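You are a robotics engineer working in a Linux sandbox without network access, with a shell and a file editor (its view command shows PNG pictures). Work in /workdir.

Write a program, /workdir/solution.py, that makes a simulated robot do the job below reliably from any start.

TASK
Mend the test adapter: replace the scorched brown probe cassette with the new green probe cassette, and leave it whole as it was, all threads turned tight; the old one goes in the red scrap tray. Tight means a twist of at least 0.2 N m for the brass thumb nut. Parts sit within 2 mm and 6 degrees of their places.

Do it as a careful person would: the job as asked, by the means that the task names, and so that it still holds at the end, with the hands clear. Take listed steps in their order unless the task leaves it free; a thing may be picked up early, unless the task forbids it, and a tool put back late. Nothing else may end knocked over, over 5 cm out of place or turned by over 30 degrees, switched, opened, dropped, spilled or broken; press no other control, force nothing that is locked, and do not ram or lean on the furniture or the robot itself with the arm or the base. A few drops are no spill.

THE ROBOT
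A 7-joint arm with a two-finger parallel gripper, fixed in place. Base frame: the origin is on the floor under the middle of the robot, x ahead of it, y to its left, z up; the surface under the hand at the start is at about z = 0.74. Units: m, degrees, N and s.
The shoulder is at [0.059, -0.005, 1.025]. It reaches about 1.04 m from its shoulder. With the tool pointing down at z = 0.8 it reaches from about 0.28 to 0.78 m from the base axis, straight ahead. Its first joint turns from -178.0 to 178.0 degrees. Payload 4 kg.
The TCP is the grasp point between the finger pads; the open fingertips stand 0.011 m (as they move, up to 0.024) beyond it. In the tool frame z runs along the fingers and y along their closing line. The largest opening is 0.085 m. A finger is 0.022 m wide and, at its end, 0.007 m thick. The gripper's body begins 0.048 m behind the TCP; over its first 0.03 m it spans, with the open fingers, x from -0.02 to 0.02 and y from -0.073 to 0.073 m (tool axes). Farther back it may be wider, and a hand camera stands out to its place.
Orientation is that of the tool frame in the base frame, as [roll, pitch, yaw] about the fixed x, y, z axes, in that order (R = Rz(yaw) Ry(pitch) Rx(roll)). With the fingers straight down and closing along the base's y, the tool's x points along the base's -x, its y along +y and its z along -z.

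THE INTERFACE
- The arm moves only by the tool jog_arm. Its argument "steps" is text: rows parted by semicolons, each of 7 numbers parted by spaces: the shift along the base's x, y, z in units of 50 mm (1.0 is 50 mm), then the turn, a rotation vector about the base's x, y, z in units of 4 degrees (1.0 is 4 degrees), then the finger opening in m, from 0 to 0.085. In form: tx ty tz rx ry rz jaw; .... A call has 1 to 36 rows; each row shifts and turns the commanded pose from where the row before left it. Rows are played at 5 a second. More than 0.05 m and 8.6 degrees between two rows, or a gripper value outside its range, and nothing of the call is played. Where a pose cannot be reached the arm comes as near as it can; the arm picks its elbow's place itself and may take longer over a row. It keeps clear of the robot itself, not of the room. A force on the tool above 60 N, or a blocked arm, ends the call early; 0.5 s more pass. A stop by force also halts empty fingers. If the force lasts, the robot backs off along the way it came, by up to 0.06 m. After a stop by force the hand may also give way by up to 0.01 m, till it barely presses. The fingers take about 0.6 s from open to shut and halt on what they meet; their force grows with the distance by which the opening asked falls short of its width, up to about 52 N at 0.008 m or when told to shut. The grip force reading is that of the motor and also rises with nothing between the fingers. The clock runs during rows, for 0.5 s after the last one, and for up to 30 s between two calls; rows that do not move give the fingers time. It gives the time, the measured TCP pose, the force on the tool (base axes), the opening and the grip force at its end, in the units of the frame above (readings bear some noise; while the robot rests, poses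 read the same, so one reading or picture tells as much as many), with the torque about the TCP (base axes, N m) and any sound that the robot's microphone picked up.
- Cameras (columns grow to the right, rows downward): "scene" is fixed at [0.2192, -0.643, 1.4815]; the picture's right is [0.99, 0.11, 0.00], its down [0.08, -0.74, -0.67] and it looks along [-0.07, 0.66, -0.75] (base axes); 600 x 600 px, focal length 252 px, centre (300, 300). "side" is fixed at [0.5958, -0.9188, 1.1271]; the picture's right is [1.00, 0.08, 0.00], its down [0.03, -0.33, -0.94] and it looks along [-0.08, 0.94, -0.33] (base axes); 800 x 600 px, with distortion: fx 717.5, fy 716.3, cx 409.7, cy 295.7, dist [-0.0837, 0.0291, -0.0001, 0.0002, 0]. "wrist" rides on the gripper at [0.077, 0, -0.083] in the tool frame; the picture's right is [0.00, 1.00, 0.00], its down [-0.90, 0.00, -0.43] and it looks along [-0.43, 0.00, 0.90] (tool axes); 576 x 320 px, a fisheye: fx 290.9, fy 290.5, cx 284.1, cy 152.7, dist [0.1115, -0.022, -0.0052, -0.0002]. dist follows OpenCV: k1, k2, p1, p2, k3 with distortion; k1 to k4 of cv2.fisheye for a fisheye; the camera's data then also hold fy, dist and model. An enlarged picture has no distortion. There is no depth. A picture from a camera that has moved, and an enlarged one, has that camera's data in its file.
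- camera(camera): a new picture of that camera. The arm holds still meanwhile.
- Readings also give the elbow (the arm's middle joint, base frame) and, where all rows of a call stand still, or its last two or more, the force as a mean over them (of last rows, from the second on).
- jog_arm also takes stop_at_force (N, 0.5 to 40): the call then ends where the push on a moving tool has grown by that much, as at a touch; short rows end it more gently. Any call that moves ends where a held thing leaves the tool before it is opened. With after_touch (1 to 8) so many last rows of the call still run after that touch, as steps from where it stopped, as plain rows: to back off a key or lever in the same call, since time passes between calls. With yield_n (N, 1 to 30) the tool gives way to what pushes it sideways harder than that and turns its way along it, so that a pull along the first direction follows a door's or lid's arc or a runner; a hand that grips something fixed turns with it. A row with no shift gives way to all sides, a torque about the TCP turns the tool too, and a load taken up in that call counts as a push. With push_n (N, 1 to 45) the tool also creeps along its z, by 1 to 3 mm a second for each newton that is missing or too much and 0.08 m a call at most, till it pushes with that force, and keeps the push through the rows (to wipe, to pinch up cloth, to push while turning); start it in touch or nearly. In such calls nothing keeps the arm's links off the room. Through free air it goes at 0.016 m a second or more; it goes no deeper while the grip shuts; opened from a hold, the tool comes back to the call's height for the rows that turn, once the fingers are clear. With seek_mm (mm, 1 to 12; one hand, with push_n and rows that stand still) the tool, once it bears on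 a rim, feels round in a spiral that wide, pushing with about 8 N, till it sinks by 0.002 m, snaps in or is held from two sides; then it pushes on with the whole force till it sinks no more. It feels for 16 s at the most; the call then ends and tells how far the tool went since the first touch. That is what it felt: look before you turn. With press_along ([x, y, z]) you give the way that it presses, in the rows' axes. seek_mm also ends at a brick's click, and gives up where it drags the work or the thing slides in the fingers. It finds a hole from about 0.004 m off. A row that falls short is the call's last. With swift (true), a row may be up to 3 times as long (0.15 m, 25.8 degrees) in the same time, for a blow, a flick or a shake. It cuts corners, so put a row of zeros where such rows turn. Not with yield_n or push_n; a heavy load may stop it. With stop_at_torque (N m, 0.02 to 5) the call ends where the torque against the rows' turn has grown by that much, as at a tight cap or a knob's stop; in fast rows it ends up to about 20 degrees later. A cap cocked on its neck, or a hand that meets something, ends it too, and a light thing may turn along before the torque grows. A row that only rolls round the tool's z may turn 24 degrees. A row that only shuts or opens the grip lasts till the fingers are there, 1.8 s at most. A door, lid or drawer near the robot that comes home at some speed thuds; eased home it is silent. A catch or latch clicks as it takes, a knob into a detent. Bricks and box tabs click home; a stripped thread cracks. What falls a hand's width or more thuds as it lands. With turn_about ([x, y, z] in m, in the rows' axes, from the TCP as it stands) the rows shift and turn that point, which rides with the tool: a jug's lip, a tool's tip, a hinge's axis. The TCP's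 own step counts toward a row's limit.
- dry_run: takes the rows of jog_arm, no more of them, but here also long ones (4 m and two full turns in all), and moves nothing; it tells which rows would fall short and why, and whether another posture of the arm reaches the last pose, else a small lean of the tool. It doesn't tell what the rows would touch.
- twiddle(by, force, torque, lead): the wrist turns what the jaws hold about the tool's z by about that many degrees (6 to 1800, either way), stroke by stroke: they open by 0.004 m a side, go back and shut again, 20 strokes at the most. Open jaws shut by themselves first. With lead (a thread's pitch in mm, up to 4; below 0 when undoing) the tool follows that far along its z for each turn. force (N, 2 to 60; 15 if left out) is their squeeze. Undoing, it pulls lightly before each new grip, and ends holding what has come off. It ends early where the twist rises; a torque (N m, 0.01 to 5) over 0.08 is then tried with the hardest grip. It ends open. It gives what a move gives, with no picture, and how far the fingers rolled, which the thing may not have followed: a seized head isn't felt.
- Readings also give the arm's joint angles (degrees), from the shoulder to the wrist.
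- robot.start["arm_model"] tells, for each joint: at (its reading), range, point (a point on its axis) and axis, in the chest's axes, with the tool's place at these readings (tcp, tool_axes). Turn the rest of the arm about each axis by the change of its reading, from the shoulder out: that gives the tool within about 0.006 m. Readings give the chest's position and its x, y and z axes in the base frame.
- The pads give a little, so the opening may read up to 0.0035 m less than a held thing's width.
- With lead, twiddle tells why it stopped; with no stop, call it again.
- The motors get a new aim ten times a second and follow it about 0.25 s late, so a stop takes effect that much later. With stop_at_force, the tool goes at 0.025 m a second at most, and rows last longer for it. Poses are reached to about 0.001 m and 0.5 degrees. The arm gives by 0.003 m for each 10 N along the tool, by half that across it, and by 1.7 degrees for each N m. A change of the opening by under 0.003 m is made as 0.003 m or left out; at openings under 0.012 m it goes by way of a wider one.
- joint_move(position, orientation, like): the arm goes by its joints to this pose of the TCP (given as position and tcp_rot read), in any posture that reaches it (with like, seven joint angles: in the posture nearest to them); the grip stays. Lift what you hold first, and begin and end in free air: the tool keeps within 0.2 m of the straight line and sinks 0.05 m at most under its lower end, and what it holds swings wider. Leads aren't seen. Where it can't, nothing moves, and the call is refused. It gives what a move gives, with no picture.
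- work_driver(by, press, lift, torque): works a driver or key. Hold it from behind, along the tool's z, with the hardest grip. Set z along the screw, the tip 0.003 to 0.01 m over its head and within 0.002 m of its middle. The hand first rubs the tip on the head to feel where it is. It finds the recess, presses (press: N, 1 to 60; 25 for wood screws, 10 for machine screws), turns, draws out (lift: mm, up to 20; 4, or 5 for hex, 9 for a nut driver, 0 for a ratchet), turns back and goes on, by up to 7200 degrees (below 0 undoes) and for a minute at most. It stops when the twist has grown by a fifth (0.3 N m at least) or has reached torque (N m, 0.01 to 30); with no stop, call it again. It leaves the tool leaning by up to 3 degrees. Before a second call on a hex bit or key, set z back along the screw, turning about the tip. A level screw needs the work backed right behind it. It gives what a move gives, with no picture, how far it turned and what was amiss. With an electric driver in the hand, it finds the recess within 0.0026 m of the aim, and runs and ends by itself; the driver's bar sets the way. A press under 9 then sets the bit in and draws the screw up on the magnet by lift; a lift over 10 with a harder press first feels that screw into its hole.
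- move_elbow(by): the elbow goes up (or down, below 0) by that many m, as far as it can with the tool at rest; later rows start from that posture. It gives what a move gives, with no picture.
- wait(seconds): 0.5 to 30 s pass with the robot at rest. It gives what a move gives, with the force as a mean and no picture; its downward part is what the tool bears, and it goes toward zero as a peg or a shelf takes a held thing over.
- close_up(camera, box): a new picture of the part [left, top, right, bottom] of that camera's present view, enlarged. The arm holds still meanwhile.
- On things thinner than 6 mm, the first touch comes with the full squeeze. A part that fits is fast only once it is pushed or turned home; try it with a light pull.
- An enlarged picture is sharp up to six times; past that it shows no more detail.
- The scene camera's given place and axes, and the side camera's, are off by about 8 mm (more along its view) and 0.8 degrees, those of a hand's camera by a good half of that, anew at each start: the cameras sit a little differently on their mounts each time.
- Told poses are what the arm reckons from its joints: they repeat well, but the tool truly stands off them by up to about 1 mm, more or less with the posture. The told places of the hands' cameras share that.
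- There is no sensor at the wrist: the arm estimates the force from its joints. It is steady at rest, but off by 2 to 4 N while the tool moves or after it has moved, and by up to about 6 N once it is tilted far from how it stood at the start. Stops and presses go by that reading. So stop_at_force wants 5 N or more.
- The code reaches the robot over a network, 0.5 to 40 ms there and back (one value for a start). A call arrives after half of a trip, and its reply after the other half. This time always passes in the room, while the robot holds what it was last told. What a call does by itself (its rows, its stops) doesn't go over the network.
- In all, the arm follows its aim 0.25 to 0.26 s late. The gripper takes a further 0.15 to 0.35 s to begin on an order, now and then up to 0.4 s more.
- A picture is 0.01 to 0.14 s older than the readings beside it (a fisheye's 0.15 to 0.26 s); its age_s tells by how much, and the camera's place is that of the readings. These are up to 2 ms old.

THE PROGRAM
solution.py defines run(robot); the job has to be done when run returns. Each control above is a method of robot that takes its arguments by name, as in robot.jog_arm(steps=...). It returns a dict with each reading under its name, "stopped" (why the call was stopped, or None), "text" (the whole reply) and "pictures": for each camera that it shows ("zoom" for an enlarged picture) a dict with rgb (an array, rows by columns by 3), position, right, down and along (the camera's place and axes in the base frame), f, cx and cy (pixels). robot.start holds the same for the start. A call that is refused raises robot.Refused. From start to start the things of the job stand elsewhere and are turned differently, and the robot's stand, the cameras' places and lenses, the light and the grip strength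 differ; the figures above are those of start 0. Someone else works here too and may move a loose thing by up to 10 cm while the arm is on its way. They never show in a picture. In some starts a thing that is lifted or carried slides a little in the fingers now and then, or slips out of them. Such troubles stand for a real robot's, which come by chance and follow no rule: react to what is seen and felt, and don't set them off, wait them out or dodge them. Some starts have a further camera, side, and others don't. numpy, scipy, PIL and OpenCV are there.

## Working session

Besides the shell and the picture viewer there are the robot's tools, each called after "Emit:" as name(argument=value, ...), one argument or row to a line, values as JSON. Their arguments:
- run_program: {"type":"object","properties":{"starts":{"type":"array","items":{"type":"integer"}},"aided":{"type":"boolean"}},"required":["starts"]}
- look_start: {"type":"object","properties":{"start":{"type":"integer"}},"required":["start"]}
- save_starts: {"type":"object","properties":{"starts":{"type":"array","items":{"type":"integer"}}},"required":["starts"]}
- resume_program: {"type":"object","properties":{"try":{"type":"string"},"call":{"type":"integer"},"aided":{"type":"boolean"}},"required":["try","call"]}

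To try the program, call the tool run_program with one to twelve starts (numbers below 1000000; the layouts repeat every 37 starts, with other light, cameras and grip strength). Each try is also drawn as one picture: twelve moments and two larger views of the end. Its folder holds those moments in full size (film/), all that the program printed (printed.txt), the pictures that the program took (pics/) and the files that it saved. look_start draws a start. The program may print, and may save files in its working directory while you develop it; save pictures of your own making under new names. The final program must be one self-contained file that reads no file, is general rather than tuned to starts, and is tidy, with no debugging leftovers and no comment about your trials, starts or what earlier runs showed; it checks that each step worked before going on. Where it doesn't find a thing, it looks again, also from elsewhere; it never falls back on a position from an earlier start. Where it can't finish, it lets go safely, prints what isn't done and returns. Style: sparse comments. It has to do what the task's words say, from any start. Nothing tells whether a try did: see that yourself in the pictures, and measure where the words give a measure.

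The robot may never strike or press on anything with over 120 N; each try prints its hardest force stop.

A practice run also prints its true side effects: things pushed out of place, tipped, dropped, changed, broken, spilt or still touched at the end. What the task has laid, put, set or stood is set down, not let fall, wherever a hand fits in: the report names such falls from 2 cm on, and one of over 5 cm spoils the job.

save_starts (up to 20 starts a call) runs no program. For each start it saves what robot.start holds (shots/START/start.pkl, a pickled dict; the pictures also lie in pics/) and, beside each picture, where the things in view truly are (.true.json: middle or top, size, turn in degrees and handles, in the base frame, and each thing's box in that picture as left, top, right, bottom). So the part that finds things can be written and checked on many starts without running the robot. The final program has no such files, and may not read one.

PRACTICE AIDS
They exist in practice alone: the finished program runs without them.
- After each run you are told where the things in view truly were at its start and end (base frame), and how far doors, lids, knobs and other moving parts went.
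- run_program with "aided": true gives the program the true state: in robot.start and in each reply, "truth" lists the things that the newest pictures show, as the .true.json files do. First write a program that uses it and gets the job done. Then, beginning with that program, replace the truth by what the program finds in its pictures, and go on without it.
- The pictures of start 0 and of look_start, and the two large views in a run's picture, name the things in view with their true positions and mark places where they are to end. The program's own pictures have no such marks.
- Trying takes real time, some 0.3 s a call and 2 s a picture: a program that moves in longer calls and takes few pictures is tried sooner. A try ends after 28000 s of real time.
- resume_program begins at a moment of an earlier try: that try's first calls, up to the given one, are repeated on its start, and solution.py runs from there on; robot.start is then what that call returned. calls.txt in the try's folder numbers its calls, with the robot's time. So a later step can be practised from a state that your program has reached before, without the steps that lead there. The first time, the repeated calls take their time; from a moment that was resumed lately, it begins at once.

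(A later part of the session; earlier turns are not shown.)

```bash
cd /workdir && cat src/6_job.py
```

```text
# ---------------------------------------------------------------- the job

TRIES = 15


class Job:
    def __init__(self, robot):
        self.arm = Arm(robot)
        self.bench = Bench(self.arm)
        self.grip, self.tight, self.dragged, self.checked = None, set(), np.zeros(3), False

    # Picking up

    def has_room(self, T, opening, *but):
        """Whether the hand is clear at T, and on its way down to it."""
        hand = hand_shape(opening)
        near = [(shape, P) for shape, P in self.bench.others(*but) if aside(T, P) < 0.35]
        return hand.lowest(T) > TABLE + 0.0015 and all(
            hand.gap(P, *thing) > 0.0008 for P in (T, backed(T, 0.012), backed(T), shifted(backed(T), 0.025 * Z))
            for thing in near)

    def grasps(self, name, grips):
        P, on_stud = self.bench.where(name), name in NUTS and self.seated(name)
        for grip in grips:
            site, width = P @ grip.site, grip.width
            tips = list(product((-0.011, 0.011), (-width / 2 - 0.007, width / 2 + 0.007), (fingertip(width),)))
            rolls = [roll for roll in (0, 5, -5, 9, -9, 13, -13)
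                     if abs(np.radians(roll)) * width <= 0.55 * SHAPES[name].size[2] * (name not in NUTS)]
            pitches = (0,) if on_stud else range(-50, 51, 5) if abs(site[2, 1]) < 0.85 else ()
            for k, pitch, roll in product((-1, 1), pitches, rolls):
                R = axes(k * site[:3, 1], -Z) @ turn(pitch * Y) @ turn(roll * X)
                T = backed(pose(site[:3, 3], R), fingertip(width) - grip.bite)
                askew = between(R[:, 2], site[:3, 2])
                if askew < 60:
                    T = shifted(T, site[:3, 2] * min(0, grip.limit - apply(inv(site) @ T, tips)[:, 2].max()))
                T = shifted(T, Z * max(0, TABLE + 0.002 - apply(T, tips)[:, 2].min()))
                cost = askew / 5 + abs(roll) / 3 + 30 * np.linalg.norm(grip.site[:3, 3]) + 3 * abs(grip.site[2, 1])
                for higher, spare in product((0, 0.003), (0.022, 0.010)) if R[2, 2] < -0.55 else ():
                    yield cost + 700 * higher - 100 * spare, shifted(T, higher * Z), width + spare, grip

    def approach(self, name):
        """Brings the open fingers round a thing."""
        arm, bench, shape = self.arm, self.bench, SHAPES[name]

        def allowed(T, opening, grip):
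            return self.has_room(T, opening) and self.has_room(T, grip.width, name)

        try:
            T, opening, self.grip = bench.choose(self.grasps(name, shape.grips), allowed)
        except NoWay:
            T, opening, self.grip = bench.choose(self.grasps(name, shape.spare_grips), allowed)
        relative = inv(bench.where(name)) @ T
        arm.travel(backed(T), opening)
        bench.confirm(name, bench.look())
        if not arm.descend(bench.where(name) @ relative):
            bench.lose(name)
            raise Trouble(f'the fingers do not get round the {LABELS[name]}')
        arm.settle()

    def shut_on(self, name):
        arm, bench = self.arm, self.bench
        before = bench.where(name)
        if not bench.track(name, bench.look(), 0.3) or aside(before, bench.where(name)) > 0.003:
            bench.lose(name)
            raise Trouble(f'the {LABELS[name]} is not between the fingers')
        arm.grip(0)
        if abs(arm.opening - self.grip.width) > 0.004:
            bench.lose(name)
            raise Trouble(f'the fingers missed the {LABELS[name]}')

    def unhook(self, P):
        """Levels the gripped frame if it hangs askew on a stud, by raising its low end."""
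        arm, normal = self.arm, P[:3, 2] * np.sign(P[2, 2])
        holes, studs = apply(P, STUDS), apply(self.bench.where('adapter'), STUDS)
        hooked = np.linalg.norm((holes[:, None] - studs)[..., :2], axis=2).min() < 0.005
        T = swung(arm.aim, unit(np.cross(normal, Z)) * between(normal, Z), holes[holes[:, 2].argmax()])
        if hooked and 2 < between(normal, Z) < 30 and arm.reaches(T):
            arm.creep(T, 0.002)

    def draw_out(self, name, P):
        """Draws the gripped nut out from under the frame, if that hangs over it."""
        def gap(way):
            return SHAPES[name].gap(shifted(P, way + 0.008 * Z), SHAPES['frame'], self.bench.where('frame'))

        if gap(0 * X) < 0.001:
            way = max((0.015 * heading(angle) for angle in range(0, 360, 15)), key=gap)
            self.arm.creep(shifted(self.arm.aim, way + 0.002 * Z), 0.003)

    def lift(self, name, P):
        """Lifts the gripped thing from P, gently. If it does not come, lets go of it and tells so."""
        arm, bench = self.arm, self.bench
        aim, y, place = arm.aim, arm.T[:3, 1], bench.places[name]
        P = shifted(P, y * (y @ (arm.T - P @ self.grip.site)[:3, 3]))
        if name in NUTS and abs(y @ P[:3, 2]) < 0.7:
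            P = pose(P[:3, 3], axes(y, P[:3, 2]))
        bench.put(name, P, 'hand')
        if name == 'frame':
            self.unhook(P)
        elif name in NUTS and self.seated('frame'):
            self.draw_out(name, P)
        if arm.creep(shifted(arm.aim, 0.028 * Z), 0.003):
            arm.rise()
            bench.feel(bench.look())
            return True
        arm.creep(aim)
        arm.grip(self.grip.width + 0.02)
        bench.put(name, bench.where(place[0]) @ place[1], place[0])
        return False

    def take(self, name):
        if name in NUTS and self.seated(name):
            return self.unscrew(name)
        try:
            self.approach(name)
        except NoWay:
            if not self.seated(name):
                self.dislodge(name)
            raise
        self.shut_on(name)
        if not self.lift(name, self.bench.where(name)):
            self.bench.lose(name)
            raise Trouble(f'the {LABELS[name]} is stuck')

    def pushes(self, name, length):
        """Poses of the shut fingers behind a thing, each with a way along which it would come to lie better."""
        arm, bench, shape = self.arm, self.bench, SHAPES[name]
        P, backs = bench.where(name), np.arange(0, 0.12, 0.002)
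        middle, hull = apply(P, shape.middle), apply(P, shape.hull)
        top = hull[:, 2].max()

        def gap(shift, *but):
            return min(shape.gap(shifted(P, shift), *other) for other in bench.others(name, *but))

        for way in map(heading, range(0, 360, 15)):
            gaps = [gap(k * length * way, *NUTS) for k in (0, 0.3, 0.6, 1)]
            if min(gaps[1:]) < min(gaps[0] - 0.002, 0.003) or not bench.open[bench.cell(middle + 0.13 * way)]:
                continue
            cost = 20 * max(0, arm.bearing(middle + length * way)[0] - 0.65) - 100 * min(gap(length * way), 0.03)
            cost += 10 * (way @ P[:3, 2]) * (name in ('old', 'new'))
            for z in top - np.array([0.007, 0.005, 0.011, 0.016]):
                line = at(hull[hull[:, 2] > z].mean(0), z) - np.outer(backs, way)
                off = np.min([shape.distance(P, line + up * Z) for up in (0, top - z)], axis=0)
                start, touch = (np.flatnonzero(off < d).max(initial=0) + 1 for d in (0.015, 0.005))
                for roll, lean in product(range(-90, 91, 30), range(0, 46, 15)) if start - touch < 8 else ():
                    T = backed(arm.posed(*arm.bearing(line[start]), z, roll, 0, -lean), fingertip(0))
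                    yield cost + 100 * abs(top - z - 0.007) + 30 * backs[start], T, way

    def dislodge(self, name):
        """Pushes a thing that cannot be gripped as it lies off what it leans on, or over onto its foot."""
        arm, bench, length = self.arm, self.bench, 0.055

        def allowed(T, way):
            sweep = [shifted(T, k * length * way) for k in (0.3, 0.6, 1)]
            return self.has_room(T, 0) and all(arm.reaches(P) and self.has_room(P, 0, name) for P in sweep)

        T, way = bench.choose(self.pushes(name, length), allowed)
        arm.travel(backed(T), 0)
        bench.lose(name)
        if arm.descend(T):
            arm.creep(shifted(T, length * way), 0.003)
            arm.creep(shifted(arm.aim, -0.005 * way))
        arm.rise()

    # Setting down

    def tool_for(self, name, P):
        return P @ inv(self.bench.places[name][1])

    def can_let_go(self, T, *_):
        return self.has_room(T, self.grip.width + 0.012, *self.bench.on('hand'))

    def sight(self, goal, wide=False):
        """Measures the held thing and its goal in one picture."""
        view = self.bench.look(wide)
        self.bench.feel(view)
        self.bench.confirm(goal, view)

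    def lower(self, T):
        """Lowers the held thing till it bears; tells how far over T that was."""
        return np.inf if self.arm.creep(shifted(T, -0.02 * Z), 0.002, 7) else self.arm.T[2, 3] - T[2, 3]

    def release(self, name, P, bearer):
        """Lets go of a thing that is to lie at P, backs off, and sees that it does."""
        arm, bench = self.arm, self.bench
        arm.grip(self.grip.width + 0.012)
        bench.put(name, P, bearer)
        arm.rise()
        arm.grip(OPEN)
        bench.confirm(name, bench.look())

    def free_spots(self, name):
        """Bare places on the table with room round them for a thing, the best first, with their costs."""
        bench, cells = self.bench, self.bench.cells.reshape(-1, 3)
        bare = bench.bare & bench.open & ~bench.footprints(0.008)
        room, inland = (0.01 * ndimage.distance_transform_edt(area).ravel() for area in (bare, bench.top))
        room -= SHAPES[name].size[0] / 2
        radii, azimuths = self.arm.bearing(cells)
        cost = np.linalg.norm(cells - at(self.arm.T[:3, 3], TABLE), axis=1) + 10 * (room < 0.025)
        cost += 5 * np.maximum(0, 0.075 - room) + 3 * np.maximum(0, np.abs(radii - 0.52) - 0.08)
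        cost += 0.015 * np.maximum(0, azimuths - (MAST - 20)) + 3 * np.maximum(0, 0.15 - inland) * (name in NUTS)
        for _ in range(25):
            i = cost.argmin()
            if cost[i] < 10:
                yield 10 * cost[i], cells[i]
                cost[np.linalg.norm(cells - cells[i], axis=1) < 0.04] = 10

    def park(self, name):
        """Sets the held thing on a free place of the table, as near upright as the grip allows."""
        arm, bench, shape = self.arm, self.bench, SHAPES[name]
        hand = hand_shape(self.grip.width + 0.012)
        tilts = [0 * X, 180 * X, 90 * Y, -90 * Y] + [k * X for k in (30, -30, 45, -45, 58, -58) if name not in NUTS]

        def options():
            for (cost, spot), tilt in product(self.free_spots(name), tilts):
                for yaw in (90, -90) if tilt[1] else range(0, 360, 15):
                    R = turn((arm.bearing(spot)[1] + yaw) * Z) @ turn(tilt)
                    if self.tool_for(name, pose(R=R))[2, 2] > -0.5:
                        break
                    P = shape.resting(R, spot, TABLE)
                    lack = max(0, TABLE + 0.002 - hand.lowest(self.tool_for(name, P)))
                    if lack < 0.01:
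                        T = self.tool_for(name, shifted(P, lack * Z))
                        yield cost + np.linalg.norm(tilt) / 5 + 500 * lack, T, P

        for _ in range(6):
            T, P = bench.choose(options(), self.can_let_go)
            arm.travel(T)
            slid = bench.feel(bench.look(wide=True)) > 0.003
            around = np.linalg.norm(bench.cells - at(P[:3, 3], TABLE), axis=2) < shape.size[0] / 2 + 0.025
            if not slid and bench.bare[around].all():
                if arm.descend(shifted(T, 0.012 * Z)) and self.lower(T) < 0.008:
                    return self.release(name, P, 'table')
                bench.bare[around] = False
        raise Trouble('there is no free place on the table')

    def seat(self, name):
        arm, bench = self.arm, self.bench
        seat = shifted(SEATS[name], THREAD * Z * (name in NUTS))
        entry = (DECK + 0.008 if name == 'new' else STUD_TIP) + 0.004 - seat[2, 3]
        turns = [(0, a) for a in range(0, 360, 15)] if name in NUTS else [(0, 0), (8 * (name == 'frame'), 180)]

        def tool(seat):
            return self.tool_for(name, bench.where('adapter') @ seat)

        seats = [(cost, seat @ flat((0, 0, 0), angle)) for cost, angle in turns]
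        _, seat = bench.choose([(cost, tool(seat), seat) for cost, seat in seats],
                               lambda T, _: T[2, 2] < -0.97 and self.can_let_go(T))
        arm.travel(tool(seat))
        self.sight('adapter')
        for offset in (0, 0, 0.001, -0.001):
            arm.creep(shifted(tool(seat), entry * Z))
            self.sight('adapter')
            T = tool(seat) @ pose(offset * X)
            arm.creep(shifted(T, entry * Z))
            arm.settle()
            if self.lower(T) < 0.002:
                return self.release(name, bench.where('adapter') @ seat @ inv(pose(R=seat[:3, :3])), 'adapter')
        raise Trouble(f'the {LABELS[name]} does not go into its seat')

    def scrap(self):
        arm, bench, shape = self.arm, self.bench, SHAPES['old']

        def options():
            tray = bench.where('tray')
            tangent = heading(arm.bearing(tray[:3, 3])[1] + 90)
            for along, yaw, lean in product((0, 0.015, -0.015), (0, 180), range(0, 21, 2)):
                R = turn(yaw_of(tray) * Z + yaw * Z)
                P = shape.resting(turn(-lean * tangent) @ R, apply(tray, along * X), TABLE + 0.004)
                yield 20 * abs(along) + lean / 5, self.tool_for('old', P), pose(at(P[:3, 3], TABLE + 0.004), R)

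        def plan():
            return bench.choose(options(), self.can_let_go)

        bench.locate('tray')
        self.take('old')
        arm.travel(plan()[0])
        self.sight('tray', wide=True)
        T, P = plan()
        if not arm.descend(shifted(T, 0.012 * Z)) or self.lower(T) > 0.006:
            bench.lose('tray')
            raise Trouble('the brown cassette does not go into the tray')
        self.release('old', P, 'tray')

    # The nuts

    def unscrew(self, name):
        arm, bench = self.arm, self.bench
        self.tight.discard(name)
        for rounds in range(8):
            self.approach(name)
            left = THREAD - bench.rise_of(name)
            if left < 0.0005 + 0.0004 * max(0, rounds - 2):
                self.shut_on(name)
                if self.lift(name, bench.where(name)):
                    return
            grip = inv(arm.T) @ bench.where(name)
            if 'still held' in arm.twiddle(-360 * (max(left, 0) / PITCH + 0.75), 1.0):
                arm.grip(0)
                if self.lift(name, arm.T @ grip):
                    return
            self.leave(name)
        raise Trouble('the thumb nut does not come off')

    def leave(self, name):
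        """Backs off a nut that has been turned, taking its new height from the hand's."""
        arm, bench = self.arm, self.bench
        site, width, bite, _ = self.grip
        height = arm.T[2, 3] - (site[2, 3] - bite + fingertip(width)) - TABLE - NUT_SEAT
        bench.put(name, bench.where('adapter') @ shifted(SEATS[name], np.clip(height, 0, THREAD) * Z), 'adapter')
        arm.grip(width + 0.022)
        arm.rise()

    def tighten(self, name):
        """Turns the nut till it has taken the torque twice running and is seen to be down on the frame."""
        firm = 0
        for _ in range(8):
            self.approach(name)
            if firm and self.bench.rise_of(name) > 0.002:
                break
            firm = firm + 1 if 'rose to the torque' in self.arm.twiddle(1800, TIGHT) else 0
            self.leave(name)
            if firm == 2:
                return self.tight.add(name)
        self.unscrew(name)
        raise Trouble('the thumb nut does not run down')

    # Sliding the adapter, where a nut stands too far out for the hand to be upright over it

    def within_reach(self, adapter):
        arm = self.arm
        studs = map(arm.bearing, apply(adapter, STUDS))
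        return all(arm.reaches(arm.posed(radius + 0.012, azimuth, CLEAR + 0.025)) for radius, azimuth in studs)

    def way_is_free(self, way):
        bench = self.bench
        others = bench.others('adapter', *bench.on('adapter'))
        return all(SHAPES['adapter'].gap(shifted(bench.where('adapter'), k * way), shape, P) > 0.008
                   for k in (0.5, 1) for shape, P in others)

    def drag(self, way):
        arm, bench = self.arm, self.bench
        self.approach('frame')
        self.shut_on('frame')
        adapter, start = bench.where('adapter'), arm.T
        try:
            arm.go(shifted(arm.aim, way + 0.005 * unit(way)), 0.003)
            arm.go(arm.T, 0.003)
        finally:
            moved = at(arm.T[:3, 3] - start[:3, 3], 0)
            bench.put('adapter', shifted(adapter, moved))
            self.dragged += moved
        arm.grip(OPEN)
        bench.locate('adapter')

    def draw_near(self):
        adapter = self.bench.where('adapter')
        azimuth = self.arm.bearing(adapter[:3, 3])[1]
        for length, angle in product(np.arange(0.015, 0.16, 0.005), (0, 20, -20, 40, -40, 60, -60)):
            way = -length * heading(azimuth + angle)
            if self.within_reach(shifted(adapter, way - 0.005 * unit(way))) and self.way_is_free(way):
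                return self.drag(way)
        raise Trouble('the test adapter cannot be brought within reach')

    def push_back(self):
        if not self.way_is_free(-self.dragged):
            raise Trouble('something stands where the test adapter stood')
        self.drag(-self.dragged)

    # The order of the work

    def seated(self, name):
        return name in self.bench.on('adapter')

    def laid_aside(self, name):
        P = self.bench.where(name)
        return name in self.bench.on('table') and P[2, 3] < TABLE + (0.02 if name in NUTS else 0.003)

    def take_off(self, name):
        self.take(name)
        self.park(name)

    def put_on(self, name):
        """Seats a part; one that came into the hand askew is set down straighter, to be taken anew."""
        self.take(name)
        try:
            self.seat(name)
        except NoWay:
            self.park(name)

    def check(self):
        bench = self.bench
        for name in ('old', *NUTS):
            bench.confirm(name, bench.view_of(bench.where(name)[:3, 3], (0, -40, 40), 0.07))
        self.tight = {name for name in self.tight if bench.rise_of(name) < 0.002}
        self.checked = len(self.tight) == 2

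    def to_do(self):
        """The steps that are still open, in their order."""
        bench = self.bench
        if not bench.surveyed:
            yield 'find the things and mend the adapter', bench.survey
            return
        for name in sorted(bench.lost):
            yield f'find the {LABELS[name]}', partial(bench.search, name)
        if self.seated('frame') and len(self.tight) < 2 and not self.within_reach(bench.where('adapter')):
            yield 'bring the adapter within reach', self.draw_near
        for which, name in zip(('first', 'second'), NUTS):
            if not (self.seated('new') and self.seated('frame') or self.laid_aside(name)):
                yield f'take off the {which} nut', partial(self.take_off, name)
        if not (self.seated('new') or self.laid_aside('frame')):
            yield 'take off the frame', partial(self.take_off, 'frame')
        if 'old' not in bench.on('tray'):
            yield 'put the brown cassette in the tray', self.scrap
        for name in ('new', 'frame'):
            if not self.seated(name):
                yield f'put the {LABELS[name]} in place', partial(self.put_on, name)
        for which, name in zip(('first', 'second'), NUTS):
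            if not self.seated(name):
                yield f'put on the {which} nut', partial(self.put_on, name)
            if name not in self.tight:
                yield f'tighten the {which} nut', partial(self.tighten, name)
        if np.linalg.norm(self.dragged) > 0.015:
            yield 'slide the adapter back', self.push_back
        if not self.checked:
            yield 'check the work', self.check

    def free_hand(self):
        """Sets down whatever is still held, and lifts the hand clear."""
        arm, bench = self.arm, self.bench
        arm.read(arm.robot.wait(seconds=0.5))
        for name in bench.on('hand'):
            if arm.opening > 0.005 and not arm.jaw:
                return self.park(name)
            bench.lose(name)
        arm.grip(min(OPEN, arm.opening + 0.012))
        arm.rise()

    def let_go(self):
        """The last resort: lowers what is held onto whatever lies beneath."""
        arm = self.arm
        for name in self.bench.on('hand'):
            arm.creep(at_height(arm.aim, TABLE), 0.003)
            arm.grip(min(OPEN, arm.opening + 0.012))
            self.bench.lose(name)
        arm.rise()

    def attempt(self, action):
        try:
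            action()
            return True
        except (Trouble, self.arm.robot.Refused) as trouble:
            print(f'Trouble: {trouble}.')
            self.bench.shun()
            return False

    def work(self):
        tries = Counter()
        for text, action in iter(lambda: next(self.to_do(), None), None):
            tries[text] += 1
            if tries[text] > TRIES:
                break
            if not self.attempt(action):
                any(self.attempt(way_out) for way_out in (self.free_hand, self.free_hand, self.let_go))
        self.attempt(partial(self.arm.travel, self.arm.posed(0.42, self.arm.ahead, TABLE + 0.28), OPEN))
        left = [text for text, _ in self.to_do()]
        print('Not done: ' + '; '.join(left) + '.' if left else 'Done.')


def run(robot):
    Job(robot).work()
```

```bash
cd /workdir && cat src/4_arm.py src/5_bench.py
```

```text
# ---------------------------------------------------------------- the arm

OPEN, CLEAR, WRIST_EYE = 0.085, TABLE + 0.095, (0.077, 0, -0.083)
MAST = 95  # Past this azimuth the arm comes near the robot's own mast.
RESOLUTION = np.array([0.0007] * 3 + [0.35] * 3)


class Arm:
    """The tool's measured pose T and commanded pose aim.

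    It moves in polar terms round the first joint: radius, azimuth, height, roll, and leans about two axes.
    """

    def __init__(self, robot):
        model = robot.start['arm_model']
        base, shoulder, _, elbow, _, wrist, _ = np.array(model['point'])
        links = [elbow - shoulder, wrist - elbow, model['tcp'] - wrist]
        self.robot, self.jaw, self.load, self.cramped = robot, OPEN, np.zeros((0, 3)), False
        self.shoulder = at(base, shoulder[2]) + robot.start['chest position']
        self.upper, self.fore, self.hand = np.linalg.norm(links, axis=1)
        self.read(robot.start)
        self.aim, self.fence, self.ahead = self.T, np.zeros((2, 0)), 0.0

    def read(self, reply):
        """Takes the readings; tells why the call ended early, if it did."""
        self.T = pose(reply['position'], Rotation.from_euler('xyz', reply['tcp_rot'], degrees=True).as_matrix())
        self.opening, self.joints = reply['gripper_width'], reply['joint angles']
        short = any(key.startswith('out of reach') for key in reply)
        self.cramped |= short
        return reply['stopped'] or 'the arm falls short' * short

    def bearing(self, p):
        """The radius and azimuth of a point, or of an array of them."""
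        x, y = p[..., 0] - self.shoulder[0], p[..., 1] - self.shoulder[1]
        return np.hypot(x, y), np.degrees(np.arctan2(y, x))

    def polar(self, T):
        radius, azimuth = self.bearing(T[:3, 3])
        R = turn(-azimuth * Z) @ T[:3, :3]
        lean = unit(np.cross(-Z, R[:, 2])) * between(-Z, R[:, 2])
        return np.array([radius, azimuth, T[2, 3], yaw_of(turn(-lean) @ R), lean[0], lean[1]])

    def posed(self, radius, azimuth, z, roll=0, sideways=0, inward=0):
        R = turn(azimuth * Z) @ turn((sideways, inward, 0)) @ turn(roll * Z) @ turn(180 * X)
        return pose(at(self.shoulder, z) + radius * heading(azimuth), R)

    def to_wrist(self, T):
        return apply(T, -self.hand * Z) - self.shoulder

    def reaches(self, T):
        to_wrist = self.to_wrist(T)
        d, radius = np.linalg.norm(to_wrist), self.bearing(T[:3, 3])[0]
        if not 0.245 < d < self.upper + self.fore - 0.006 or np.hypot(*to_wrist[:2]) < 0.2 or radius < 0.23:
            return False
        bend = np.degrees(np.arccos((d * d + self.fore ** 2 - self.upper ** 2) / (2 * d * self.fore)))
        return between(turn(bend * unit(np.cross(Z, to_wrist))) @ unit(to_wrist), T[:3, 2]) < 108

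    def headroom(self, T):
        """How far the hand and its load are over everything on the table."""
        return apply(T, np.r_[HAND_HULL, self.load])[:, 2].min() - CLEAR

    def aloft(self, T):
        """The pose raised clear of the things, and moved in or out as far as the reach needs."""
        T = shifted(T, max(0, -self.headroom(T)) * Z)
        outward = 0.003 * heading(self.bearing(T[:3, 3])[1])
        return next(filter(self.reaches, (shifted(T, k * outward) for k in sorted(range(-20, 60), key=abs))), T)

    def play(self, steps, force=None):
        """Plays the steps and comes to rest. Tells whether they ran without a touch."""
        guard = {'stop_at_force': force} if force else {}
        rows = [' '.join('%.5f' % v for v in (*row[:3] / 0.05, *row[3:] / 4, self.jaw))
                for row in (*steps, np.zeros(6), np.zeros(6))]
        for i in range(0, len(rows), 36):
            stopped = self.read(self.robot.jog_arm(steps='; '.join(rows[i:i + 36]), **guard))
            if force and 'as much as was asked' in stopped:
                return False
            if stopped:
                self.aim = self.T
                raise Trouble(stopped)
        return True

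    def steps_to(self, T, pace, high):
        a, b = self.polar(self.aim), self.polar(T)
        a[3] = self.joints[6] + wrap(a[3] - self.joints[6])
        if abs(wrap(b[3] - a[3])) < 5:
            b[3] = a[3] + wrap(b[3] - a[3])
        count = 1 + int(abs(b[3] - a[3]) / 20)
        while True:
            way = [self.posed(*c) for c in np.linspace(a, b, count + 1)[1:-1]]
            way = [self.aim, *(map(self.aloft, way) if high else way), T]
            steps = [step(A, B) for A, B in zip(way, way[1:])]
            excess = (np.linalg.norm(np.reshape(steps, (-1, 2, 3)), axis=2) / (pace, 8)).max()
            if excess <= 1 or count > 150:
                return steps
            count = int(np.ceil(count * excess))

    def go(self, T, pace=0.03, force=None, high=False):
        arrived = self.play(self.steps_to(T, pace, high), force)
        way = step(self.aim, T)
        if not arrived:
            way *= step(self.aim, self.T)[:3] @ way[:3] / max(way[:3] @ way[:3], 1e-6)
        self.aim = pose(self.aim[:3, 3] + way[:3], turn(way[3:]) @ self.aim[:3, :3])
        return arrived

    def settle(self):
        """Corrects what the tool is off its aim by, as far as the arm's resolution allows."""
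        corrections = np.zeros(6)
        for _ in range(3):
            error = step(self.T, self.aim)
            error[np.abs(error) < RESOLUTION] = 0
            if not error.any() or np.abs(error / RESOLUTION).max() > 15:
                break
            self.play([error])
            corrections += error
        if np.abs(step(self.T, self.aim) / RESOLUTION).max() > 4:
            self.play([-corrections / 4] * 4)
            self.aim, self.cramped = self.T, True
            raise Trouble('the arm does not get there')

    def creep(self, T, pace=0.004, force=8):
        """Goes toward T till something is in the way, which a second push must confirm. Tells whether it arrived."""
        for k in range(8):
            before = self.T
            if self.go(T, pace, force):
                return True
            if k and apart(before, self.T) < 0.0008:
                break
        return False

    def over(self, T):
        """Where the last stretch to T begins: straight above it with a load, else back along the fingers."""
        return shifted(T, 0.025 * Z) if len(self.load) else backed(T)

    def rise(self):
        for way_up in (self.over, self.aloft):
            T = way_up(self.aim)
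            if self.headroom(self.aim) < -0.002 and self.reaches(T) and not self.creep(T, 0.005, 12):
                raise Trouble('the hand is caught')

    def descend(self, T):
        """Comes down on T from aloft; tells whether it arrived."""
        self.go(self.aloft(self.over(T)))
        self.settle()
        return all(self.creep(P, 0.005) for P in (self.over(T), T) if P[2, 3] < self.aim[2, 3])

    def travel(self, T, jaw=None):
        """Goes up, and round on the near side of the fence to the pose aloft over T."""
        self.rise()
        if jaw is not None and not len(self.load):
            self.jaw = jaw
        if self.cramped or abs(wrap(self.joints[6] - self.polar(self.aim)[3])) > 30 and not len(self.load):
            self.home()
        a, b = self.polar(self.aim), self.polar(self.aloft(T))
        radii, azimuths = self.fence
        safe = max(0.42, radii[np.abs(2 * azimuths - a[1] - b[1]) < abs(a[1] - b[1]) + 2].min(initial=1))
        for end in (a, b) if abs(a[1] - b[1]) > 6 or abs(a[3] - b[3]) > 20 else ():
            if end[0] > safe + 0.005:
                self.go(self.aloft(self.posed(safe, *end[1:])), high=True)
        self.go(self.aloft(T), high=True)
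        self.settle()

    def grip(self, jaw):
        self.jaw = jaw
        self.play([np.zeros(6)])

    def swing(self, T):
        """Goes to an upright pose by the joints, so that the elbow ends up on top."""
        stopped = self.read(self.robot.joint_move(position=T[:3, 3].tolist(), orientation=[180, 0, yaw_of(T)],
                                                  like=[self.ahead, 15, 0, 90, 0, 75, 0]))
        self.aim = self.T
        if stopped:
            raise Trouble(stopped)

    def home(self):
        """Takes up a plain posture, high over the near side of the table."""
        radius, azimuth, z, *turns = self.polar(self.aim)
        plain = self.posed(0.42, self.ahead, TABLE + 0.31)
        with suppress(Trouble):
            self.go(self.aloft(self.posed(min(radius, 0.45), azimuth, max(z, TABLE + 0.31), *turns)))
        try:
            self.swing(plain)
        except self.robot.Refused:
            self.go(plain, high=True)
            self.swing(plain)
        self.cramped = False

    def twiddle(self, by, torque):
        stopped = self.read(self.robot.twiddle(by=float(np.clip(by, -1800, 1800)), force=15, torque=torque,
                                               lead=float(np.sign(by) * PITCH * 1000)))
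        self.aim, self.jaw = self.T, 0 if 'still held' in stopped else min(OPEN, self.opening)
        return stopped


# ---------------------------------------------------------------- the bench

LEVELS, TALL = TABLE + np.arange(0, 0.08, 0.01), TABLE + 0.29

# The ways in which a thing may slide between the pads: a turn about the closing line, and shifts along x and z.
SLIPS = list(product((0, 7, -7, 15, -15, 25, -25), (0, 0.004, -0.004), (0, 0.004, -0.004, 0.008, 0.012)))


class Bench:
    """What is known of the things, and the looking that tells it.

    Each thing's place is kept relative to what bears it: the table, the adapter, the tray or the hand.
    """

    def __init__(self, arm):
        self.arm, self.mount, self.tint, self.lost = arm, np.zeros(6), None, set()
        self.places = {name: ('adapter', SEATS[name]) for name in ('old', 'frame', *NUTS)}
        cells = grid(arm.shoulder, 1.1, 0.01, TABLE)
        self.cells, self.radii = cells, arm.bearing(cells)[0]
        self.bare, self.low, self.top, self.open = np.zeros((4, *self.radii.shape), bool)
        self.depth = np.zeros(self.radii.shape)
        self.chosen, self.shunned, self.surveyed = [], np.zeros((0, 4, 4)), False

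    def where(self, name):
        if name in ('table', 'hand'):
            return self.arm.T if name == 'hand' else np.eye(4)
        bearer, T = self.places[name]
        return self.where(bearer) @ T

    def put(self, name, T, bearer='table'):
        self.places[name] = (bearer, inv(self.where(bearer)) @ T)
        self.lost.discard(name)
        self.arm.load = apply(self.places[name][1], SHAPES[name].hull) if bearer == 'hand' else self.arm.load
        if not self.on('hand'):
            self.arm.load = np.zeros((0, 3))

    def lose(self, name):
        self.put(name, self.where(name) if name in self.places else self.arm.T)
        self.lost.add(name)

    def on(self, bearer):
        return [name for name, place in self.places.items() if place[0] == bearer]

    def known(self):
        placed = {'table', 'hand', *self.places} - self.lost
        return [name for name, (bearer, _) in self.places.items() if name in placed and bearer in placed]

    def others(self, *names):
        return [(SHAPES[name], self.where(name)) for name in self.known() if name not in names]

    def rise_of(self, name):
        """How far a part on the adapter stands over its seat."""
        return self.places[name][1][2, 3] - SEATS[name][2, 3]

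    # The map of the table

    def cell(self, points):
        index = np.round((points[..., :2] - self.cells[0, 0, :2]) / 0.01).astype(int)
        return tuple(np.clip(index, 0, len(self.cells) - 1).T)

    def footprints(self, margin):
        points, near = self.cells.reshape(-1, 3), np.zeros(self.bare.size, bool)
        for shape, T in self.others(*self.on('hand')):
            near |= shape.distance(flat(at(T[:3, 3], TABLE), yaw_of(T)), points) < margin
        return near.reshape(self.bare.shape)

    def chart(self, *views):
        """Notes where the table is bare. Its open part takes in the things, but not the leaflet nor what is unseen."""
        distance = ndimage.distance_transform_edt
        for view in views:
            seen = view.sees(self.cells.reshape(-1, 3), self.others()).reshape(self.bare.shape)
            seen = ndimage.binary_erosion(seen, np.ones((3, 3)))
            self.bare[seen] = view.shows('table', self.cells[seen])
            self.low |= ndimage.binary_opening(self.bare)
        self.low |= self.footprints(0.02)
        labels = ndimage.label(self.low)[0]
        off = distance(~self.low | (np.bincount(labels.ravel())[labels] < 200))
        self.top, self.open = (distance(off <= gap) > gap for gap in (10, 3 if self.surveyed else 10))
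        free = self.open | (self.radii < 0.45)
        self.depth = 0.01 * distance(~free)
        self.arm.fence = self.arm.bearing(self.cells[distance(free) < 11])

    def trespass(self, T):
        """How deep the hand gets into what is not open, at T or on its way out to there."""
        hull = apply(T, np.r_[HAND_HULL, self.arm.load])
        way = np.outer(np.arange(0, 0.25, 0.05), heading(self.arm.bearing(T[:3, 3])[1]))
        return self.depth[self.cell(hull[hull[:, 2] < TALL, None] - way)].max(initial=0)

    # Choosing a pose for the hand

    def choose(self, options, allowed=lambda T, *rest: True):
        """The best of the options (cost, tool pose, ...) that is within reach and allowed, less its cost."""
        arm, ranked = self.arm, []
        for cost, T, *rest in options:
            _, azimuth, _, roll, *lean = arm.polar(T)
            if abs(roll) > 150 or not (arm.reaches(T) and arm.reaches(shifted(arm.over(T), 0.01 * Z))):
                continue
            depth = self.trespass(T)
            cost += (roll / 120) ** 2 + np.hypot(*lean) / 10 + max(0, azimuth - MAST) / 2 + 80 * depth
            cost += 100 * max(0, 0.28 - np.linalg.norm(arm.to_wrist(T)))
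            cost += 2 * np.exp(-(((self.shunned - T) * (3, 3, 3, 40)) ** 2).sum((1, 2))).sum()
            if depth < 0.075:
                ranked.append((cost, len(ranked), T, *rest))
        for _, _, *option in sorted(ranked):
            if allowed(*option):
                self.chosen.append(option[0])
                return option
        raise NoWay('no way to reach it')

    def shun(self):
        """Makes the poses that led to a trouble less likely to be chosen again."""
        self.shunned, self.chosen = np.array([*self.shunned, *self.chosen[-4:]]).reshape(-1, 4, 4), []

    # Pictures

    def look(self, wide=False):
        robot, arm = self.arm.robot, self.arm
        if wide:
            picture = robot.camera(camera='wrist')['pictures']['wrist']
        else:
            picture = robot.close_up(camera='wrist', box=[124, 0, 444, 320])['pictures']['zoom']
        view = View(picture, self.mount, (hand_shape(arm.opening, 0.0015, False), arm.T), self.tint)
        self.widen_brass(view)
        if wide:
            self.chart(view)
        return view

    def widen_brass(self, view):
        """In the tray, brass mirrors the red and looks brown."""
        if {'tray', 'old'} <= set(self.known()):
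            tray, old = (view.region(SHAPES[name], self.where(name)) for name in ('tray', 'old'))
            view.mask('brass')[tray & ~old & view.mask('brown')] = True

    def view_of(self, p, rolls, distance, wide=False):
        """A picture with the fingers aimed at a point, at the first of the rolls that has a clear sight of it."""
        radius, azimuth = self.arm.bearing(p)
        around, others = p + 0.01 * np.r_[np.eye(3), -np.eye(3)[:2]], self.others()

        def options():
            for (i, roll), lean in product(enumerate(rolls), (*range(0, 50, 5), -10, -20)):
                T = backed(self.arm.posed(radius, azimuth, p[2], roll, 0, -lean), distance)
                T = backed(T, min(0, self.arm.headroom(T)) / T[2, 2])
                hidden = sum(shape.hides(P, apply(T, WRIST_EYE), around).mean() for shape, P in others)
                yield 0.7 * i + 5 * hidden * bool(self.lost), T

        self.arm.travel(self.choose(options())[0], OPEN)
        return self.look(wide)

    def overview(self, azimuths, lean=35):
        arm, views = self.arm, []
        for azimuth in azimuths:
            T = arm.posed(0.45, min(arm.ahead + azimuth, MAST), TABLE + 0.33, 0, 0, -lean)
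            arm.travel(swung(T, max(0, arm.ahead + azimuth - MAST) / 2 * Z, T[:3, 3]), OPEN)
            views.append(self.look(wide=True))
        return views

    # Measuring things near where they should be

    def track(self, name, view, least=0.55):
        """Measures a thing anew; tells whether the view shows it about where it was."""
        if name == 'adapter':
            parts = [part for part in self.on('adapter') if part not in NUTS]
            shape, others = assembly_shape(parts), self.others(name, *parts)
        else:
            shape, others = SHAPES[name], self.others(name)
        T, bearer = self.where(name), self.places[name][0]
        if bearer == 'adapter':
            seat = self.where('adapter') @ SEATS[name]
            guesses = [shifted(seat, k * 0.002 * Z) for k in range(5) if name in NUTS]
            score, T = best_fit([view], shape, [T, *guesses], others, AXIAL, enough=0.75)
        else:
            guesses = [T, *(slide(view, shape, T, others, reach) for reach in (0.002, 0.005, 0.012, 0.025))]
            slack, judge = LEVEL if abs(T[2, 2]) > 0.999 else STILL, likeness if name in NUTS else agreement
            score, T = best_fit([view], shape, guesses, others, slack, judge=judge)
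        if score >= least:
            self.put(name, T, bearer)
        return score >= least

    def confirm(self, name, view, least=0.5):
        """Measures a thing and what bears it; one that does not show counts as lost."""
        for thing in (self.places[name][0], name):
            if thing in SHAPES and not self.track(thing, view, least):
                self.lose(thing)
                raise Trouble(f'the {LABELS[thing]} is not where it should be')

    def feel(self, view):
        """Measures how the held thing sits between the pads; tells by how much it has shifted there."""
        name, = self.on('hand')
        T, tool = self.where(name), self.arm.T[:3, :3]
        pads, y = apply(self.arm.T, (fingertip(self.arm.opening) - 0.006) * Z), tool[:, 1]
        closing = np.round(y @ T[:3, :3])
        skew = unit(np.cross(T[:3, :3] @ closing, y)) * between(unit(T[:3, :3] @ closing), y)
        shares = np.linspace(1, 0, 1 + int(np.linalg.norm(skew) / 2))
        guesses = [shifted(swung(swung(T, share * skew, pads), angle * y, pads), tool @ (x, 0, z))
                   for angle, x, z in SLIPS for share in shares]
        slack = np.r_[np.where(closing, 0.0005, 0.0025), np.where(closing, 0.5 if name in NUTS else 4, 0.3)]
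        score, held = best_fit([view], SHAPES[name], guesses, self.others(name), slack, enough=0.88)
        if score < 0.4:
            raise Trouble(f'the {LABELS[name]} does not show in the fingers')
        self.put(name, held, 'hand')
        return apart(held, T)

    def locate(self, name):
        if name in self.lost or not self.track(name, self.view_of(self.where(name)[:3, 3], (0, -40, 40), 0.12)):
            self.search(name)

    # Searching

    def twins(self, name):
        return [self.where(other) for other in self.known() if {name, other} == set(NUTS)]

    def sightings(self, name, views, middle, extent, levels=LEVELS):
        """Rough poses on the open table at which the views may show the thing."""
        for view, twin in product(views, self.twins(name)):
            view.mask('brass')[view.region(SHAPES[name], twin)] = False
        if name == 'adapter' and 'frame' in self.on('adapter'):
            found = [at_height(T, TABLE) for T in patches(views, SHAPES['frame'], middle, extent, [TABLE + FRAME_SEAT])]
        else:
            found = patches(views, SHAPES[name], middle, extent, [TABLE] if name in ('adapter', 'tray') else levels)
        ground = (self.top if name in ('adapter', 'new', 'tray') else self.open) & (self.radii < 0.95)
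        return [T for T in found if ground[self.cell(T[:3, 3])]]

    def search(self, name):
        """Looks for a thing round its last place, then all over the table."""
        self.lose(name)
        last = at(self.where(name)[:3, 3], TABLE + 0.02)
        middle = self.arm.posed(0.55, self.arm.ahead, TABLE)[:3, 3]
        for scan, about, extent in (
                (lambda: [self.view_of(last, (roll, 0), 0.2, True) for roll in (-50, 50)], last, 0.25),
                (lambda: self.overview((-30, 0, 30)), middle, 0.5),
                (lambda: self.overview((60, 20, -20, -60), 25), middle, 0.7)):
            if any(self.recognise(name, T) for T in self.sightings(name, scan(), about, extent)[:3]):
                return
        raise Trouble(f'the {LABELS[name]} is not to be seen')

    def recognise(self, name, rough):
        """Looks at a sighting from two sides, and works out how the thing lies there."""
        shape = assembly_shape(self.on(name)) if name == 'adapter' else SHAPES[name]
        middle, distance = apply(rough, shape.middle), 0.06 + 0.5 * shape.size[0]
        try:
            views = [self.view_of(middle, (-55, -95, -15), distance)]
            views.append(self.view_of(middle, self.arm.polar(self.arm.T)[3] + (110, 75, 150), distance))
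        except NoWay:
            return False
        if 'tray' in self.known() and aside(rough, self.where('tray')) < 0.1:
            any(self.track('tray', view) for view in views)
        score, others = 0, self.others(name)
        for T in self.sightings(name, views, middle, distance)[:1]:
            if name in SEATS:
                score, T = find_pose(views, name, T, others)
            else:
                score, T = best_fit(views, shape, [T], others, FREE, 0.012)
        if score < 0.55 or any(apart(T, twin) < 0.012 for twin in self.twins(name)):
            return False
        if between(T[:3, 2] * np.sign(T[2, 2]), Z) < (8 if name in NUTS else 2):
            R = axes(unit(at(T[:3, 1], 0)), np.sign(T[2, 2]) * Z)
            on_table = abs(shape.lowest(T) - TABLE) < 0.004 and self.bearer_of(name, T) == 'table'
            T = shape.resting(R, apply(T, shape.middle), TABLE) if on_table else pose(T[:3, 3], R)
            T = fit(views[-1], shape, T, others, LEVEL)
        elif name in NUTS:
            T = pose(T[:3, 3], axes(unit(np.cross(Z, T[:3, 2])), T[:3, 2]))
        if T[:3, 0] @ self.where(name)[:3, 0] < 0:
            T = T @ flat((0, 0, 0), 180)
        self.put(name, T, self.bearer_of(name, T))
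        return True

    def bearer_of(self, name, T):
        if name in SEATS and 'adapter' in self.known():
            seat = self.where('adapter') @ SEATS[name]
            square = name in NUTS or abs(wrap(yaw_of(T) - yaw_of(seat), 180)) < 3
            down = T[2, 3] - seat[2, 3] < 0.002 + THREAD * (name in NUTS)
            if aside(T, seat) < 0.002 and tilt_of(T) < (8 if name in NUTS else 3) and square and down:
                return 'adapter'
        if name in SEATS and 'tray' in self.known():
            points = SHAPES[name].middle if name in NUTS else SHAPES[name].hull
            if (np.abs(apply(inv(self.where('tray')) @ T, points)) < (0.075, 0.055, 0.045)).all():
                return 'tray'
        return 'table'

    def survey(self):
        """Finds the table and the things on it, and measures the wrist camera's mount on the adapter."""
        arm = self.arm
        for name in ('adapter', 'new', 'tray'):
            self.lose(name)
        self.chart(*map(View, arm.robot.start['pictures'].values()))
        near = self.cells[self.low & (self.radii < 0.7)]
        arm.ahead = float(min(np.median(arm.bearing(near if len(near) else arm.T[:3, 3])[1]), MAST - 15))
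        arm.rise()
        arm.home()
        middle = arm.posed(0.55, arm.ahead, TABLE)[:3, 3]
        for azimuths, lean in (((0, -30, 30), 35), ((60, 20, -20, -60), 25)):
            self.tint = None
            views = self.overview(azimuths, lean)
            self.tint = np.median([view.tint for view in views], axis=0)
            if any(self.calibrate(T) for T in self.sightings('adapter', views, middle, 0.6)[:3]):
                break
        else:
            raise Trouble('the test adapter is not to be seen')
        for view in views:
            view.mount = self.mount
        for name in ('new', 'tray'):
            for T in self.sightings(name, views, middle, 0.6, [TABLE])[:1]:
                self.put(name, T)
        self.surveyed = True
        self.chart()

    def calibrate(self, rough):
        parts = self.on('adapter')
        shape = assembly_shape(parts)
        top = apply(rough, NUT_SEAT * Z)
        along = 0.06 * rough[:3, 0]
        views, seeming, self.mount = [], [], np.zeros(6)
        for offset, rolls, distance in ((0, (0,), 0.13), (along, (-70, -100), 0.09), (-along, (70, 100), 0.09),
                                        (0, (40,), 0.2)):
            try:
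                view = self.view_of(top + offset, rolls, distance)
            except NoWay:
                continue
            guesses = [at_height(T, TABLE + dz) for dz in (0, 0.006, -0.006, 0.012, -0.012)
                       for T in patches([view], SHAPES['frame'], top, 0.1, [TABLE + FRAME_SEAT + dz])[:1]]
            score, T = best_fit([view], shape, seeming[:1] + guesses, [], FREE, 0.015, 0.75)
            if score > 0.5:
                views.append(view)
                seeming.append(T if T[:3, 0] @ rough[:3, 0] > 0 else T @ flat((0, 0, 0), 180))
        if len(views) < 3:
            return False
        mount, T = find_mount(views, shape, seeming, flat(at(seeming[0][:3, 3], TABLE), yaw_of(seeming[0])))
        if min(agreement(view, shape, T, []) for view in views) < 0.6:
            return False
        self.mount = mount
        self.put('adapter', T)
        return True
```

```bash
cd /workdir && ls runs | tail -20; ls runs/034_start20005; cat lg.sh; cat tail.py
```

```text
031_start20007
031_start20017
031_start20038
032_start20001
032_start20003
032_start20005
032_start20010
032_start20012
032_start20014
032_start20019
032_start20023
032_start20026
032_start20029
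033_start20010
034_start20005
034_start20007
034_start20010
034_start20014
034_start20017
034_start20025
calls.txt
film
film.png
log.txt
pics
printed.txt
shots.pkl
solution.py
#!/bin/bash
# brief log: no plain moves
d=$1; [ -d "$d" ] || d=$(ls -d /workdir/runs/*_start$1 | tail -1)
grep -v "^ *\. jog_arm.*J7 [-0-9.]*  $" $d/log.txt | grep -v "\. close_up\|\. camera\|< choose" | sed -e 's/np.float64//g' -e 's/^ *//' -e 's/stopped in row/r/' | cut -c1-${2:-170}


# ======== development logging ========
import time as _time, pickle as _pickle, traceback as _tb
_LOG = open('log.txt', 'w')
_depth = [0]
_TRUTH = {}
_SHOTS = []
_NAMES = {'grey test adapter': 'adapter', 'green probe cassette': 'new', 'blue clamping frame': 'frame',
          'scorched brown probe cassette': 'old', 'red scrap tray': 'tray', 'brass thumb nut': 'nut'}
def _log(*a): print('  ' * _depth[0] + ' '.join(str(x) for x in a), file=_LOG, flush=True)
def _f(x):
    if isinstance(x, np.ndarray) and x.shape == (4, 4):
        return '<%.4f %.4f %.4f y%.1f t%.1f>' % (*x[:3, 3], yaw_of(x), tilt_of(x) if x[2, 2] > 0 else tilt_of(x) - 180 - 0 * 1)
    if isinstance(x, np.ndarray): return str(np.round(x, 4).tolist()) if x.size < 8 else 'arr'
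    if isinstance(x, (list, tuple)): return '[' + ' '.join(_f(y) for y in x[:6]) + ']'
    if isinstance(x, float): return '%.4g' % x
    if isinstance(x, View): return 'v%s' % getattr(x, 'n', '')
    if isinstance(x, (str, int, bool, type(None), np.bool_)): return str(x)
    return '.'
def _wrap(cls, name, enter=True):
    f = getattr(cls, name)
    def g(self, *a, **k):
        t = _time.time()
        if enter: _log('>', name, *map(_f, a))
        _depth[0] += 1
        try:
            r = f(self, *a, **k)
        except Exception as e:
            _depth[0] -= 1; _log('!', name, repr(e)); raise
        _depth[0] -= 1
        if r is not None or not enter: _log('<', name, *(() if enter else map(_f, a)), '=', _f(r), '(%.1fs)' % (_time.time() - t))
        return r
    setattr(cls, name, g)
for _n in 'dislodge approach shut_on lift take lower release park seat scrap unscrew tighten drag take_off put_on check free_hand let_go'.split(): _wrap(Job, _n)
for _n in 'search recognise survey calibrate'.split(): _wrap(Bench, _n)
for _n in 'choose sightings feel'.split(): _wrap(Bench, _n, False)

_bf = best_fit
def best_fit(views, shape, guesses, others, slack, *a, **k):
    t = _time.time(); r = _bf(views, shape, guesses, others, slack, *a, **k)
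    d = '' if r[1] is None else np.round((r[1][:3, 3] - guesses[0][:3, 3]) * 1e3, 1).tolist()
    _log('fit', _f(views), shape.colour, 'n', len(guesses), 'score %.2f' % r[0], _f(r[1]), 'd', d, '(%.1fs)' % (_time.time() - t))
    _SHOTS.append(('fit', [v.n for v in views], shape, guesses, others, slack, tuple(x for x in a if not callable(x)), {q: v for q, v in k.items() if not callable(v)}, r))
    return r
_fm = find_mount
def find_mount(views, shape, *a):
    r = _fm(views, shape, *a); _log('mount', _f(r), [round(agreement(v, shape, r[1], []), 2) for v in views]); return r
_look = Bench.look
_VIEWS = []
def _look2(self, wide=False):
    v = _look(self, wide); v.n = len(_VIEWS)
    _VIEWS.append(dict(pic={**v.picture, 'rgb': cv2.imencode('.png', v.picture['rgb'])[1]}, tint=v.tint, mount=self.mount, w=self.arm.opening, T=self.arm.T, things={n: self.where(n) for n in self.known()}, truth=dict(_TRUTH)))
    return v
Bench.look = _look2
class _Proxy:
    def __init__(s, robot): s.r = robot; s.start = robot.start; s.Refused = robot.Refused
    def __getattr__(s, name):
        def call(**k):
            r = getattr(s.r, name)(**k)
            known = {'stopped', 'text', 'time', 'position', 'tcp_rot', 'force', 'torque', 'gripper_width', 'finger_force', 'joint angles', 'elbow', 'chest position', 'chest axes', 'truth', 'pictures', "joints allow a turn about the tool's z of", 'mean force'}
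            extra = {q: v for q, v in r.items() if q not in known and not q.startswith('stopped in')}
            kk = {q: (v.count(';') + 1 if q == 'steps' else v) for q, v in k.items() if q not in ('camera', 'box')}
            if 'position' in r: _log('.', name, *[_f(v) for v in kk.values()], 't', r['time'], r['position'], r['tcp_rot'], 'F', r['force'], 'w', r['gripper_width'], 'J3', r['joint angles'][2], 'J7', r['joint angles'][6], (r['stopped'] or '').replace('the force on the tool changed by as much as was asked', 'TOUCH').split('; the commanded')[0], extra or '')
            else: _log('.', name, 'v%d' % len(_VIEWS))
            T = {}
            for t in r.get('truth', []):
                if t['name'] in _NAMES and 'centre' in t: T.setdefault(_NAMES[t['name']], []).append((t['centre'], t['yaw'], t.get('tilt')))
            for n, v in T.items():
                if _TRUTH.get(n) != v: _log('    TRUTH', n, v)
            _TRUTH.update(T)
            return r
        return call
def _plain(s): return {k: v for k, v in s.__dict__.items() if 'grips' not in k}
_run = run
def run(robot):
    t = _time.time()
    try: _run(_Proxy(robot))
    except Exception:
        _log(_tb.format_exc()); print(_tb.format_exc()[-700:])
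    print('real %.0f s, %d views' % (_time.time() - t, len(_VIEWS)))
    try:
        _pickle.dump((_VIEWS, [(s[0], s[1], _plain(s[2]), s[3], [(_plain(o), P) for o, P in s[4]], *s[5:]) for s in _SHOTS]), open('shots.pkl', 'wb'))
    except Exception as e: print('no dump', repr(e)[:80])
```

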